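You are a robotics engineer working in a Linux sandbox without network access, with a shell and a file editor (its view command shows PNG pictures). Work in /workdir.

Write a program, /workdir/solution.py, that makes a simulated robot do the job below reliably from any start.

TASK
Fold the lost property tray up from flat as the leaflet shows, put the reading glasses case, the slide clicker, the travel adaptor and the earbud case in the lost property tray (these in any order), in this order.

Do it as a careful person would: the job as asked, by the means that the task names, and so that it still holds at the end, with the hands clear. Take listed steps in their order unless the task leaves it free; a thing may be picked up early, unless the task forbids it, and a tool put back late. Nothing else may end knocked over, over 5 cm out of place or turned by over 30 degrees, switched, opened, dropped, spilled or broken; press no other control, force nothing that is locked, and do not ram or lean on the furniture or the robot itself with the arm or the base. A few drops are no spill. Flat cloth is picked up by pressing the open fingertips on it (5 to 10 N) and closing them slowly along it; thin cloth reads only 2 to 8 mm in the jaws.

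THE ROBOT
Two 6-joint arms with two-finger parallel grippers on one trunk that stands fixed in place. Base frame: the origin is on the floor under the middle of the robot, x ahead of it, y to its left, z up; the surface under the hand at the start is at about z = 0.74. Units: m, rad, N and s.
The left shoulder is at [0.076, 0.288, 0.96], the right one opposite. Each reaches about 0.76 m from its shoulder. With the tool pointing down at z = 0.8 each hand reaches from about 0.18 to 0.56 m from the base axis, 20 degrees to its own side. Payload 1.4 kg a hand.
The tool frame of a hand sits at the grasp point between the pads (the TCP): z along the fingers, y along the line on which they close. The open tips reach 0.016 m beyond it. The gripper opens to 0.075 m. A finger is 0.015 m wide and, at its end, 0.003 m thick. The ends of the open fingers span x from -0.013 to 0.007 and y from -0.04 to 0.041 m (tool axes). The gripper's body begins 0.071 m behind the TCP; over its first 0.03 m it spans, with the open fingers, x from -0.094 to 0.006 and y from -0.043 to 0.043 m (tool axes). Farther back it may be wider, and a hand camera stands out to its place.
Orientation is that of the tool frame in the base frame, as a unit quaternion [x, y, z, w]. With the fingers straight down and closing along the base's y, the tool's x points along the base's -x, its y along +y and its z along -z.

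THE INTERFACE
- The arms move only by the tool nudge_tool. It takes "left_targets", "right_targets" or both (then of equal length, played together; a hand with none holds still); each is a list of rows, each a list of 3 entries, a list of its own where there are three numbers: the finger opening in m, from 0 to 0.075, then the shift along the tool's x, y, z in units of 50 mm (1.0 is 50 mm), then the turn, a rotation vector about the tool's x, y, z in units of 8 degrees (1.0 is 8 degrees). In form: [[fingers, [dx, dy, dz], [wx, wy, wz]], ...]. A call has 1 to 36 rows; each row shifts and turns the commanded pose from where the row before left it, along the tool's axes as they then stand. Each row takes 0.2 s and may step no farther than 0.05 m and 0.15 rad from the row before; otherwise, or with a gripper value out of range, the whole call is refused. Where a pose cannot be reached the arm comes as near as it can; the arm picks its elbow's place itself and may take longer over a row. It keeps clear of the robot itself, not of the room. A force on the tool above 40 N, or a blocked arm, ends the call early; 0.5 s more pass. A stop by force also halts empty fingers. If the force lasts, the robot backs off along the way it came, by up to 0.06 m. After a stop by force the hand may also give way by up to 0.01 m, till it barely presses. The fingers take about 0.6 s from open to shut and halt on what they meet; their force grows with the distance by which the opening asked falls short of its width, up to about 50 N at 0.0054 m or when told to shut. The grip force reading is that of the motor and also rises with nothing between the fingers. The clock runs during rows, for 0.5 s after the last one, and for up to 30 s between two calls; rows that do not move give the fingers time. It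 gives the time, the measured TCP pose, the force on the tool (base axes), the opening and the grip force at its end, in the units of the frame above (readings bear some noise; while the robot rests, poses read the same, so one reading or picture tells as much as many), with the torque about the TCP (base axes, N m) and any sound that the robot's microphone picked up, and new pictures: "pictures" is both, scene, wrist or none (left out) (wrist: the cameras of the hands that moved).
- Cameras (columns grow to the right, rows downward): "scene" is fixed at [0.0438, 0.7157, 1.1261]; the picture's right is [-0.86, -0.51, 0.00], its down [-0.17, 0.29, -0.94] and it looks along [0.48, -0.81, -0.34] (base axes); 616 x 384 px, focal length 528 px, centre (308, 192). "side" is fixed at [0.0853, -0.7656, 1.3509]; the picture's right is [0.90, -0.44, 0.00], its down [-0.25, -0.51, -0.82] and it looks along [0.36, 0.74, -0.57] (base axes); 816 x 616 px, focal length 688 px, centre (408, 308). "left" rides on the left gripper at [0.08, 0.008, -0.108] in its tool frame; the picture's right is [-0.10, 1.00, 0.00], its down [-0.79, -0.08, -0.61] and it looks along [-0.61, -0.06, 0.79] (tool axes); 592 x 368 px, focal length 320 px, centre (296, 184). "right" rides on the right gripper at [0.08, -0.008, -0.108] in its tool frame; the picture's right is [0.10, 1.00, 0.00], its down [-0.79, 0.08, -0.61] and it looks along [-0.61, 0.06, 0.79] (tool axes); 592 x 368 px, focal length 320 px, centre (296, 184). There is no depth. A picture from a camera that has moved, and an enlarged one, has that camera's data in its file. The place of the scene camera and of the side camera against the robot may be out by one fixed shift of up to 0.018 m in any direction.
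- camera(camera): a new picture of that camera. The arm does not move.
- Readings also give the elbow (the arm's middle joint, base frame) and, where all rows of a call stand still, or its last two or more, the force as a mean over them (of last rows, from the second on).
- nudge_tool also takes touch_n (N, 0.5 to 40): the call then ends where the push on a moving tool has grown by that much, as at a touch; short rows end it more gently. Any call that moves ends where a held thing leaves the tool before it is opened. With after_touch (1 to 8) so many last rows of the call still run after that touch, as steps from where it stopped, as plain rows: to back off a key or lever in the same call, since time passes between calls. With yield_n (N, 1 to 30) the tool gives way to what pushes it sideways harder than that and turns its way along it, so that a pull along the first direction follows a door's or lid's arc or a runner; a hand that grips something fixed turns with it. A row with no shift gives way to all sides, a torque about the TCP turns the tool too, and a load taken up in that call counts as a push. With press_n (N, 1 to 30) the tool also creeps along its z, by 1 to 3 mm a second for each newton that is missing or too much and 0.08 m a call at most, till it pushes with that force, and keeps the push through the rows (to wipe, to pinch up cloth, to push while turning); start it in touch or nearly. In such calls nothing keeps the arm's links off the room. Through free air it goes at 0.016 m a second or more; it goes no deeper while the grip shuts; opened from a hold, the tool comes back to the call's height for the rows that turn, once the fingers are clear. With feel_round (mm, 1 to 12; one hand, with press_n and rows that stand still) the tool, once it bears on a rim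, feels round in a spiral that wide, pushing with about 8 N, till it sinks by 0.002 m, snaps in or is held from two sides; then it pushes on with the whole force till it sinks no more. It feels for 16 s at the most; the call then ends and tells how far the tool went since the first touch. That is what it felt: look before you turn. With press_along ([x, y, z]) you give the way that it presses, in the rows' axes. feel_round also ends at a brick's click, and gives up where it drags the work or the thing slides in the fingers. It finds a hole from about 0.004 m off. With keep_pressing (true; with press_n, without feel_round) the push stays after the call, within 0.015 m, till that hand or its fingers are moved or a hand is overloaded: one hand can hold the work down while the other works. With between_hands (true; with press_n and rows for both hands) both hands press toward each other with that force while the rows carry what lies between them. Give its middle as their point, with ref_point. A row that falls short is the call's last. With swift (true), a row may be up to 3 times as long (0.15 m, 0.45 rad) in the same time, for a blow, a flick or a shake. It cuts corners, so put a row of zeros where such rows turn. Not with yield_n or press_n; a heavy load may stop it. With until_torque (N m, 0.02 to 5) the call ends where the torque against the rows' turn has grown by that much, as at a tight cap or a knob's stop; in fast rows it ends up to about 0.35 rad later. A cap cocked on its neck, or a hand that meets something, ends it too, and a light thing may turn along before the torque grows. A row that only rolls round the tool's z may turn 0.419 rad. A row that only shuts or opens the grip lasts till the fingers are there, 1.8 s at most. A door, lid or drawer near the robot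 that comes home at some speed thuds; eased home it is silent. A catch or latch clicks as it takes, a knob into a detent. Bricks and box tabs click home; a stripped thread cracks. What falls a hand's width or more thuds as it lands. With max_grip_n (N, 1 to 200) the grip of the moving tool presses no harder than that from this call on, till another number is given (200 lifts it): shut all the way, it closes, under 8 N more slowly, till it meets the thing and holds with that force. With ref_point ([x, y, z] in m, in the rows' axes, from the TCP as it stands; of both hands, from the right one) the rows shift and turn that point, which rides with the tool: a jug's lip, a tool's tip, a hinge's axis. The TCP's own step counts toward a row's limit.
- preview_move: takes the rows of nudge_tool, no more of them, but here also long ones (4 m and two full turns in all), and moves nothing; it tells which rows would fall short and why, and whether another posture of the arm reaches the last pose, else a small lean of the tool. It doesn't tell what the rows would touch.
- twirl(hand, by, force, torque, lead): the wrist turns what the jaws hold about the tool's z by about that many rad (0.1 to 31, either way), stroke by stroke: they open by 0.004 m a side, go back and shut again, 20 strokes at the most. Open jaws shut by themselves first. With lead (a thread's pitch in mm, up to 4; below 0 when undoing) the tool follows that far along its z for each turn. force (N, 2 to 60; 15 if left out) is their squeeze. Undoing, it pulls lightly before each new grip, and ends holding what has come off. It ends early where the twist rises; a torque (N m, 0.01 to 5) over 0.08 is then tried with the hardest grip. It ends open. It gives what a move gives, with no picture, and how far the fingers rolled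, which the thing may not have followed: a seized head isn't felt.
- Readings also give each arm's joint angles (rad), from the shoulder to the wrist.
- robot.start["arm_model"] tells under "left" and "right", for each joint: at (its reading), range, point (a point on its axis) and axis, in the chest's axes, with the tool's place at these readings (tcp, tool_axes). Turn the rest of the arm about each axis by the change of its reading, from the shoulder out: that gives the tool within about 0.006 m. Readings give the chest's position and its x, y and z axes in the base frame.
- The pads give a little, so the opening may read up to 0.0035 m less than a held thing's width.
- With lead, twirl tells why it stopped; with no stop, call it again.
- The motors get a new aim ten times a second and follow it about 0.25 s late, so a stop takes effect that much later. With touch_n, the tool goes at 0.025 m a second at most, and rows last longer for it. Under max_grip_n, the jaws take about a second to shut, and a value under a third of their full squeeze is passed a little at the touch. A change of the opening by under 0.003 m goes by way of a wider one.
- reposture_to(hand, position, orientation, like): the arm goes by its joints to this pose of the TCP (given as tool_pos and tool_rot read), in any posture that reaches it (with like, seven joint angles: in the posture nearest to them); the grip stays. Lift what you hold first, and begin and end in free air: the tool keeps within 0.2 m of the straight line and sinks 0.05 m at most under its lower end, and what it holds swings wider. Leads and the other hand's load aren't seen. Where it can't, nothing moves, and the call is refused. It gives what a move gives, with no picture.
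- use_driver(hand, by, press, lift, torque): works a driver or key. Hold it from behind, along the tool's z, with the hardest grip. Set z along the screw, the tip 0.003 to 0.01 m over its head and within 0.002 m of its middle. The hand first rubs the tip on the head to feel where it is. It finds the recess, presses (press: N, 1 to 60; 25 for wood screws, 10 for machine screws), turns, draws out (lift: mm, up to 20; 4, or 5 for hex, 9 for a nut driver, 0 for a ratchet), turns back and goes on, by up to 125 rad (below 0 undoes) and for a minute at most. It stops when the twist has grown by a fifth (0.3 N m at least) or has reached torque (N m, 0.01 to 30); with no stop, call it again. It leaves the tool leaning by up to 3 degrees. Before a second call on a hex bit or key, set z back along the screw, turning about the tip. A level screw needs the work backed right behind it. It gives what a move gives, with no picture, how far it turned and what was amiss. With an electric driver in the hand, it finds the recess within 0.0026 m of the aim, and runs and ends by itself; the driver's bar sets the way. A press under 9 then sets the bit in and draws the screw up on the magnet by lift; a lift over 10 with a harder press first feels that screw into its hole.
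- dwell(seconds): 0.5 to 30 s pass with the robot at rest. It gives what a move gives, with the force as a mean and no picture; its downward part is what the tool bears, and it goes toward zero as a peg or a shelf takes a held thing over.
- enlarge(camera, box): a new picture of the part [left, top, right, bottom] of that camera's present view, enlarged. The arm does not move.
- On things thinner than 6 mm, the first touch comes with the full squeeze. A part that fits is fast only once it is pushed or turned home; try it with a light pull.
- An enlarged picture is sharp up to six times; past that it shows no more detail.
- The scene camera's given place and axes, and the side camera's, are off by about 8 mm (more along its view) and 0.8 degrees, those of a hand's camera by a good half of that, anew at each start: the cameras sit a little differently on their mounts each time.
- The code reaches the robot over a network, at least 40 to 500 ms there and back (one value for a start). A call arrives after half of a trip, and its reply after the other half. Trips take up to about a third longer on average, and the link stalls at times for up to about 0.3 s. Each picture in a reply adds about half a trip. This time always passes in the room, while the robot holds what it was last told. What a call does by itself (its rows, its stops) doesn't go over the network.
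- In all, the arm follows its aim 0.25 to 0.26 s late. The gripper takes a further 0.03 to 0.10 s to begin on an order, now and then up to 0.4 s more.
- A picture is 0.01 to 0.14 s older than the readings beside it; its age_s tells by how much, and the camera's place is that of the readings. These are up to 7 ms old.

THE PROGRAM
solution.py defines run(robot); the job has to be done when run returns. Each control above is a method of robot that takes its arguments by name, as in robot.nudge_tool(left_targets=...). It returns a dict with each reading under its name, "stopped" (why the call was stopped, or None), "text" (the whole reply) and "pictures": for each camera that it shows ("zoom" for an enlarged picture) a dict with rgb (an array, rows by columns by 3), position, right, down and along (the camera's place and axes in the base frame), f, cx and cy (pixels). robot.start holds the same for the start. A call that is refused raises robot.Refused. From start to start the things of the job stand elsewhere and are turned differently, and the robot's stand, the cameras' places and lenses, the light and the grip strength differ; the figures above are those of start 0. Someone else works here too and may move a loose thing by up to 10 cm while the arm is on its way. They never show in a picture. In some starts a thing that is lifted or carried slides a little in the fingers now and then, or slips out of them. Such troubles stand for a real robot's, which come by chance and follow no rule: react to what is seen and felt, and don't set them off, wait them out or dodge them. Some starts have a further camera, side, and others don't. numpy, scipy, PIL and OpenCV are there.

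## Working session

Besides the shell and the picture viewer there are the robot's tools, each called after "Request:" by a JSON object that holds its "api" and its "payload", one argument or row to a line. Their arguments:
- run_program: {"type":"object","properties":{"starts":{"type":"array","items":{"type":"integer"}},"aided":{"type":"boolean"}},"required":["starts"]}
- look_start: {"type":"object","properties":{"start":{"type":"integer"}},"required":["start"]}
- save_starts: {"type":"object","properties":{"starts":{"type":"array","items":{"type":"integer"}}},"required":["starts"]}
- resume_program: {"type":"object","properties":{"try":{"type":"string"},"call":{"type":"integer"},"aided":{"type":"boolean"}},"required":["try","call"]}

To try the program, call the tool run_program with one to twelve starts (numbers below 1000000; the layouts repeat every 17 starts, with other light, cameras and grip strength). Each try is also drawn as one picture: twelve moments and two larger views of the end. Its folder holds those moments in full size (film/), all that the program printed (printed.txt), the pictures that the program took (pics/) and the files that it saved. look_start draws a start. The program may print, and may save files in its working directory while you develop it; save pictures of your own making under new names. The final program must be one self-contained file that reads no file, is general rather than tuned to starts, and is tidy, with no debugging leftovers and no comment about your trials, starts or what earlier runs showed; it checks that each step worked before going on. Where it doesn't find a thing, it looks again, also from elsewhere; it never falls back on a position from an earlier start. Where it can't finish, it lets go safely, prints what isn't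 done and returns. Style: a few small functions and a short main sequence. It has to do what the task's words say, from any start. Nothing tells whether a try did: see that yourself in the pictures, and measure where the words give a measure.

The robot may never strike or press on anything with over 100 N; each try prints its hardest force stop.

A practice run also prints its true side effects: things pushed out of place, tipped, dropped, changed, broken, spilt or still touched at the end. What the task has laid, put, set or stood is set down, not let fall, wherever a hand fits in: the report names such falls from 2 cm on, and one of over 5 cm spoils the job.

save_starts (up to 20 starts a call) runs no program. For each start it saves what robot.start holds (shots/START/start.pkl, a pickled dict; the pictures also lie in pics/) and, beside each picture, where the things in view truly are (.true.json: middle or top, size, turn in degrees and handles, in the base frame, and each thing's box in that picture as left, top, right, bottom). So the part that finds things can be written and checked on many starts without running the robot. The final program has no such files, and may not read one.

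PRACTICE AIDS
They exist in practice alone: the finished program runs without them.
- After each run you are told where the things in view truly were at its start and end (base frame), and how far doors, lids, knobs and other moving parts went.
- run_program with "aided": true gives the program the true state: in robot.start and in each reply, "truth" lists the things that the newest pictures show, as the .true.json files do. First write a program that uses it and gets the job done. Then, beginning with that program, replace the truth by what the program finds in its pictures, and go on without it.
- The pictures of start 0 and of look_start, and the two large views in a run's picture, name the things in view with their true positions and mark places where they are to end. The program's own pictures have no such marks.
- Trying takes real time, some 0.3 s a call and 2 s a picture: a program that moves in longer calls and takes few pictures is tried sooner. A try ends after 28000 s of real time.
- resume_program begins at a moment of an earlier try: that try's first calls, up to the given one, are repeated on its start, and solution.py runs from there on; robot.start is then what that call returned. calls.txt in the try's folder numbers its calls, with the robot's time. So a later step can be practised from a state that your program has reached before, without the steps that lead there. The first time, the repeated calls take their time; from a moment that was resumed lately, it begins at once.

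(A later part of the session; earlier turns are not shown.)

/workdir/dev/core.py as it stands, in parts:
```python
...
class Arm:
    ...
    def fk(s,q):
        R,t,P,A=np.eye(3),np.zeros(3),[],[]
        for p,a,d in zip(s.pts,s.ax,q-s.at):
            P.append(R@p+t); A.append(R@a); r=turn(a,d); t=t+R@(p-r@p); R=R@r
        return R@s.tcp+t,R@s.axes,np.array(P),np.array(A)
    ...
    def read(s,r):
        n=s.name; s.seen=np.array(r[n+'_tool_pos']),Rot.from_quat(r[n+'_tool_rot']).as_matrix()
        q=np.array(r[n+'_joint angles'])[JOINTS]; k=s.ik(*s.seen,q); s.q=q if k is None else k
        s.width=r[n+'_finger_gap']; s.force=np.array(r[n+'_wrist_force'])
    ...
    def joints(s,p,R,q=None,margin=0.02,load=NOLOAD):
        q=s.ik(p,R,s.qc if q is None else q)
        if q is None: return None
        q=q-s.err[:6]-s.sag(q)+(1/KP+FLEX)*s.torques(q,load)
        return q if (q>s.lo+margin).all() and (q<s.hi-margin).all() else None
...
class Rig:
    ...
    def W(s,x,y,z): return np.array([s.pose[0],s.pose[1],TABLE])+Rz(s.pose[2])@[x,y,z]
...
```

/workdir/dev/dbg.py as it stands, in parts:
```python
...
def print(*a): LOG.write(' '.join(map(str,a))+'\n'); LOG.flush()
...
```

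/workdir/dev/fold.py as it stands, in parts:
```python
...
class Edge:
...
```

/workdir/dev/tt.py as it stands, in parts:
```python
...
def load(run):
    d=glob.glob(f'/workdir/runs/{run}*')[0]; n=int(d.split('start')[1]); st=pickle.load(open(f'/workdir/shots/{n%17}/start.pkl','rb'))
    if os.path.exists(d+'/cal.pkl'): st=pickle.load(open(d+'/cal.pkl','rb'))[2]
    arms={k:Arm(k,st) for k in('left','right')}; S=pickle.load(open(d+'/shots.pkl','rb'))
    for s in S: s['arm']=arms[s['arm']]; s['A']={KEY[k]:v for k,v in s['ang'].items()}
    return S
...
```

```bash
cd /workdir; cat > dev/t10.py <<'E'
import pickle,sys
exec(open('dev/vis.py').read()); exec(open('dev/core.py').read()); exec(open('dev/fold.py').read())
st=pickle.load(open('shots/4/start.pkl','rb'))
class R: start=st
g=Rig(R); A=g.left
for x,ty,Y,pitch in((0.408,0,0.095,-20),(0.43,0,0.095,-20),(0.39,0,0.095,-20),(0.408,0.04,0.095,-20),(0.408,0,0.095,-30),(0.408,0,0.095,-10)):
    P=Edge(g,A,(-0.0765,Y),(-1,0),'N',pitch); g.pose=np.array([x,ty,0]); print(x,ty,Y,pitch)
    for roll in(0,44,54):
        w=P(0,0.003,roll,0.05); q=A.joints(*w[:2],A.at,-1)
        if q is not None:
            p,R_,Pj,Ax=A.fk(q); J=np.vstack([np.cross(Ax,p-Pj).T,Ax.T]); F=np.linalg.solve(J.T,np.diag([1,1,1,.15,.15,.15]))[:3]
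            print('  ',roll,np.degrees(q).round(),np.abs(F).sum(1).round(),Pj[2].round(2),Pj[4].round(2),(w[0]+w[1]@[0.08,0,-0.108]-g.W(0,0,0)).round(3))
E
python3 dev/t10.py
```

```text
0.408 0 0.095 -20
   0 [ 37.  25. 129.  13.  74. -51.] [9. 7. 5.] [0.16 0.22 1.2 ] [0.34 0.09 0.95] [-0.102  0.208  0.094]
   44 [ 26.  60.  73.  79.  53. -67.] [13.  7.  3.] [0.28 0.19 1.09] [0.48 0.1  0.88] [-0.031  0.208  0.086]
   54 [ 25.  73.  55.  97.  51. -72.] [18.  8.  3.] [0.31 0.19 1.04] [0.5  0.1  0.86] [-0.018  0.208  0.077]
0.43 0 0.095 -20
   0 [ 35.  28. 124.  16.  74. -53.] [9. 7. 4.] [0.18 0.22 1.19] [0.36 0.09 0.95] [-0.102  0.208  0.094]
   44 [ 25.  65.  63.  85.  54. -68.] [15.  7.  3.] [0.29 0.19 1.07] [0.5  0.1  0.88] [-0.031  0.208  0.086]
   54 [ 24.  80.  38. 106.  52. -73.] [28. 12.  3.] [0.32 0.19 1.  ] [0.52 0.1  0.86] [-0.018  0.208  0.077]
0.39 0 0.095 -20
   0 [ 40.  23. 132.  11.  75. -49.] [9. 7. 5.] [0.15 0.22 1.2 ] [0.32 0.09 0.95] [-0.102  0.208  0.094]
   44 [ 27.  57.  80.  74.  53. -66.] [12.  6.  3.] [0.27 0.19 1.11] [0.46 0.1  0.88] [-0.031  0.208  0.086]
   54 [ 26.  68.  64.  91.  50. -71.] [15.  7.  3.] [0.3  0.18 1.06] [0.48 0.1  0.86] [-0.018  0.208  0.077]
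0.408 0.04 0.095 -20
   0 [ 31.  22. 134.  13.  73. -57.] [9. 7. 5.] [0.16 0.24 1.21] [0.34 0.13 0.94] [-0.102  0.208  0.094]
   44 [ 21.  58.  79.  78.  56. -72.] [12.  6.  3.] [0.29 0.21 1.1 ] [0.48 0.14 0.88] [-0.031  0.208  0.086]
   54 [ 20.  70.  62.  95.  54. -76.] [15.  7.  3.] [0.31 0.21 1.05] [0.5  0.14 0.86] [-0.018  0.208  0.077]
0.408 0 0.095 -30
   0 [ 32.  23. 135.   4.  65. -54.] [9. 7. 5.] [0.16 0.23 1.2 ] [0.34 0.12 0.94] [-0.102  0.222  0.073]
   44 [ 22.  56.  81.  72.  46. -68.] [12.  5.  3.] [0.28 0.21 1.11] [0.47 0.13 0.88] [-0.046  0.222  0.071]
   54 [ 21.  68.  65.  89.  44. -72.] [15.  6.  3.] [0.31 0.2  1.06] [0.49 0.13 0.85] [-0.035  0.222  0.064]
0.408 0 0.095 -10
   0 [ 42.  29. 121.  22.  83. -48.] [8. 8. 4.] [0.17 0.2  1.19] [0.34 0.05 0.94] [-0.102  0.19   0.112]
   44 [ 30.  65.  64.  86.  60. -66.] [14.  9.  3.] [0.28 0.17 1.07] [0.47 0.06 0.88] [-0.019  0.19   0.099]
   54 [ 28.  79.  42. 105.  58. -71.] [24. 13.  3.] [0.31 0.17 1.01] [0.49 0.06 0.86] [-0.003  0.19   0.087]
```

View /workdir/runs/060_start11/film/11_510s.png

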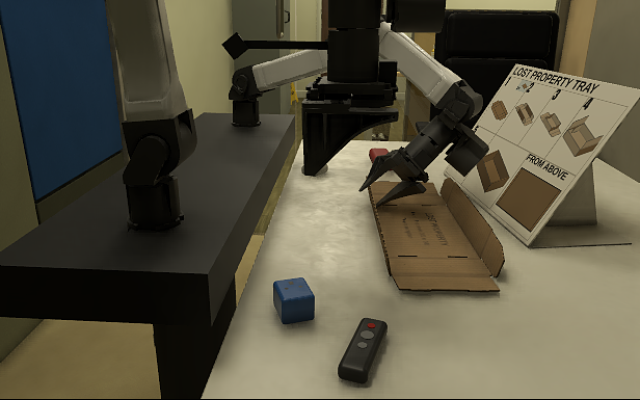

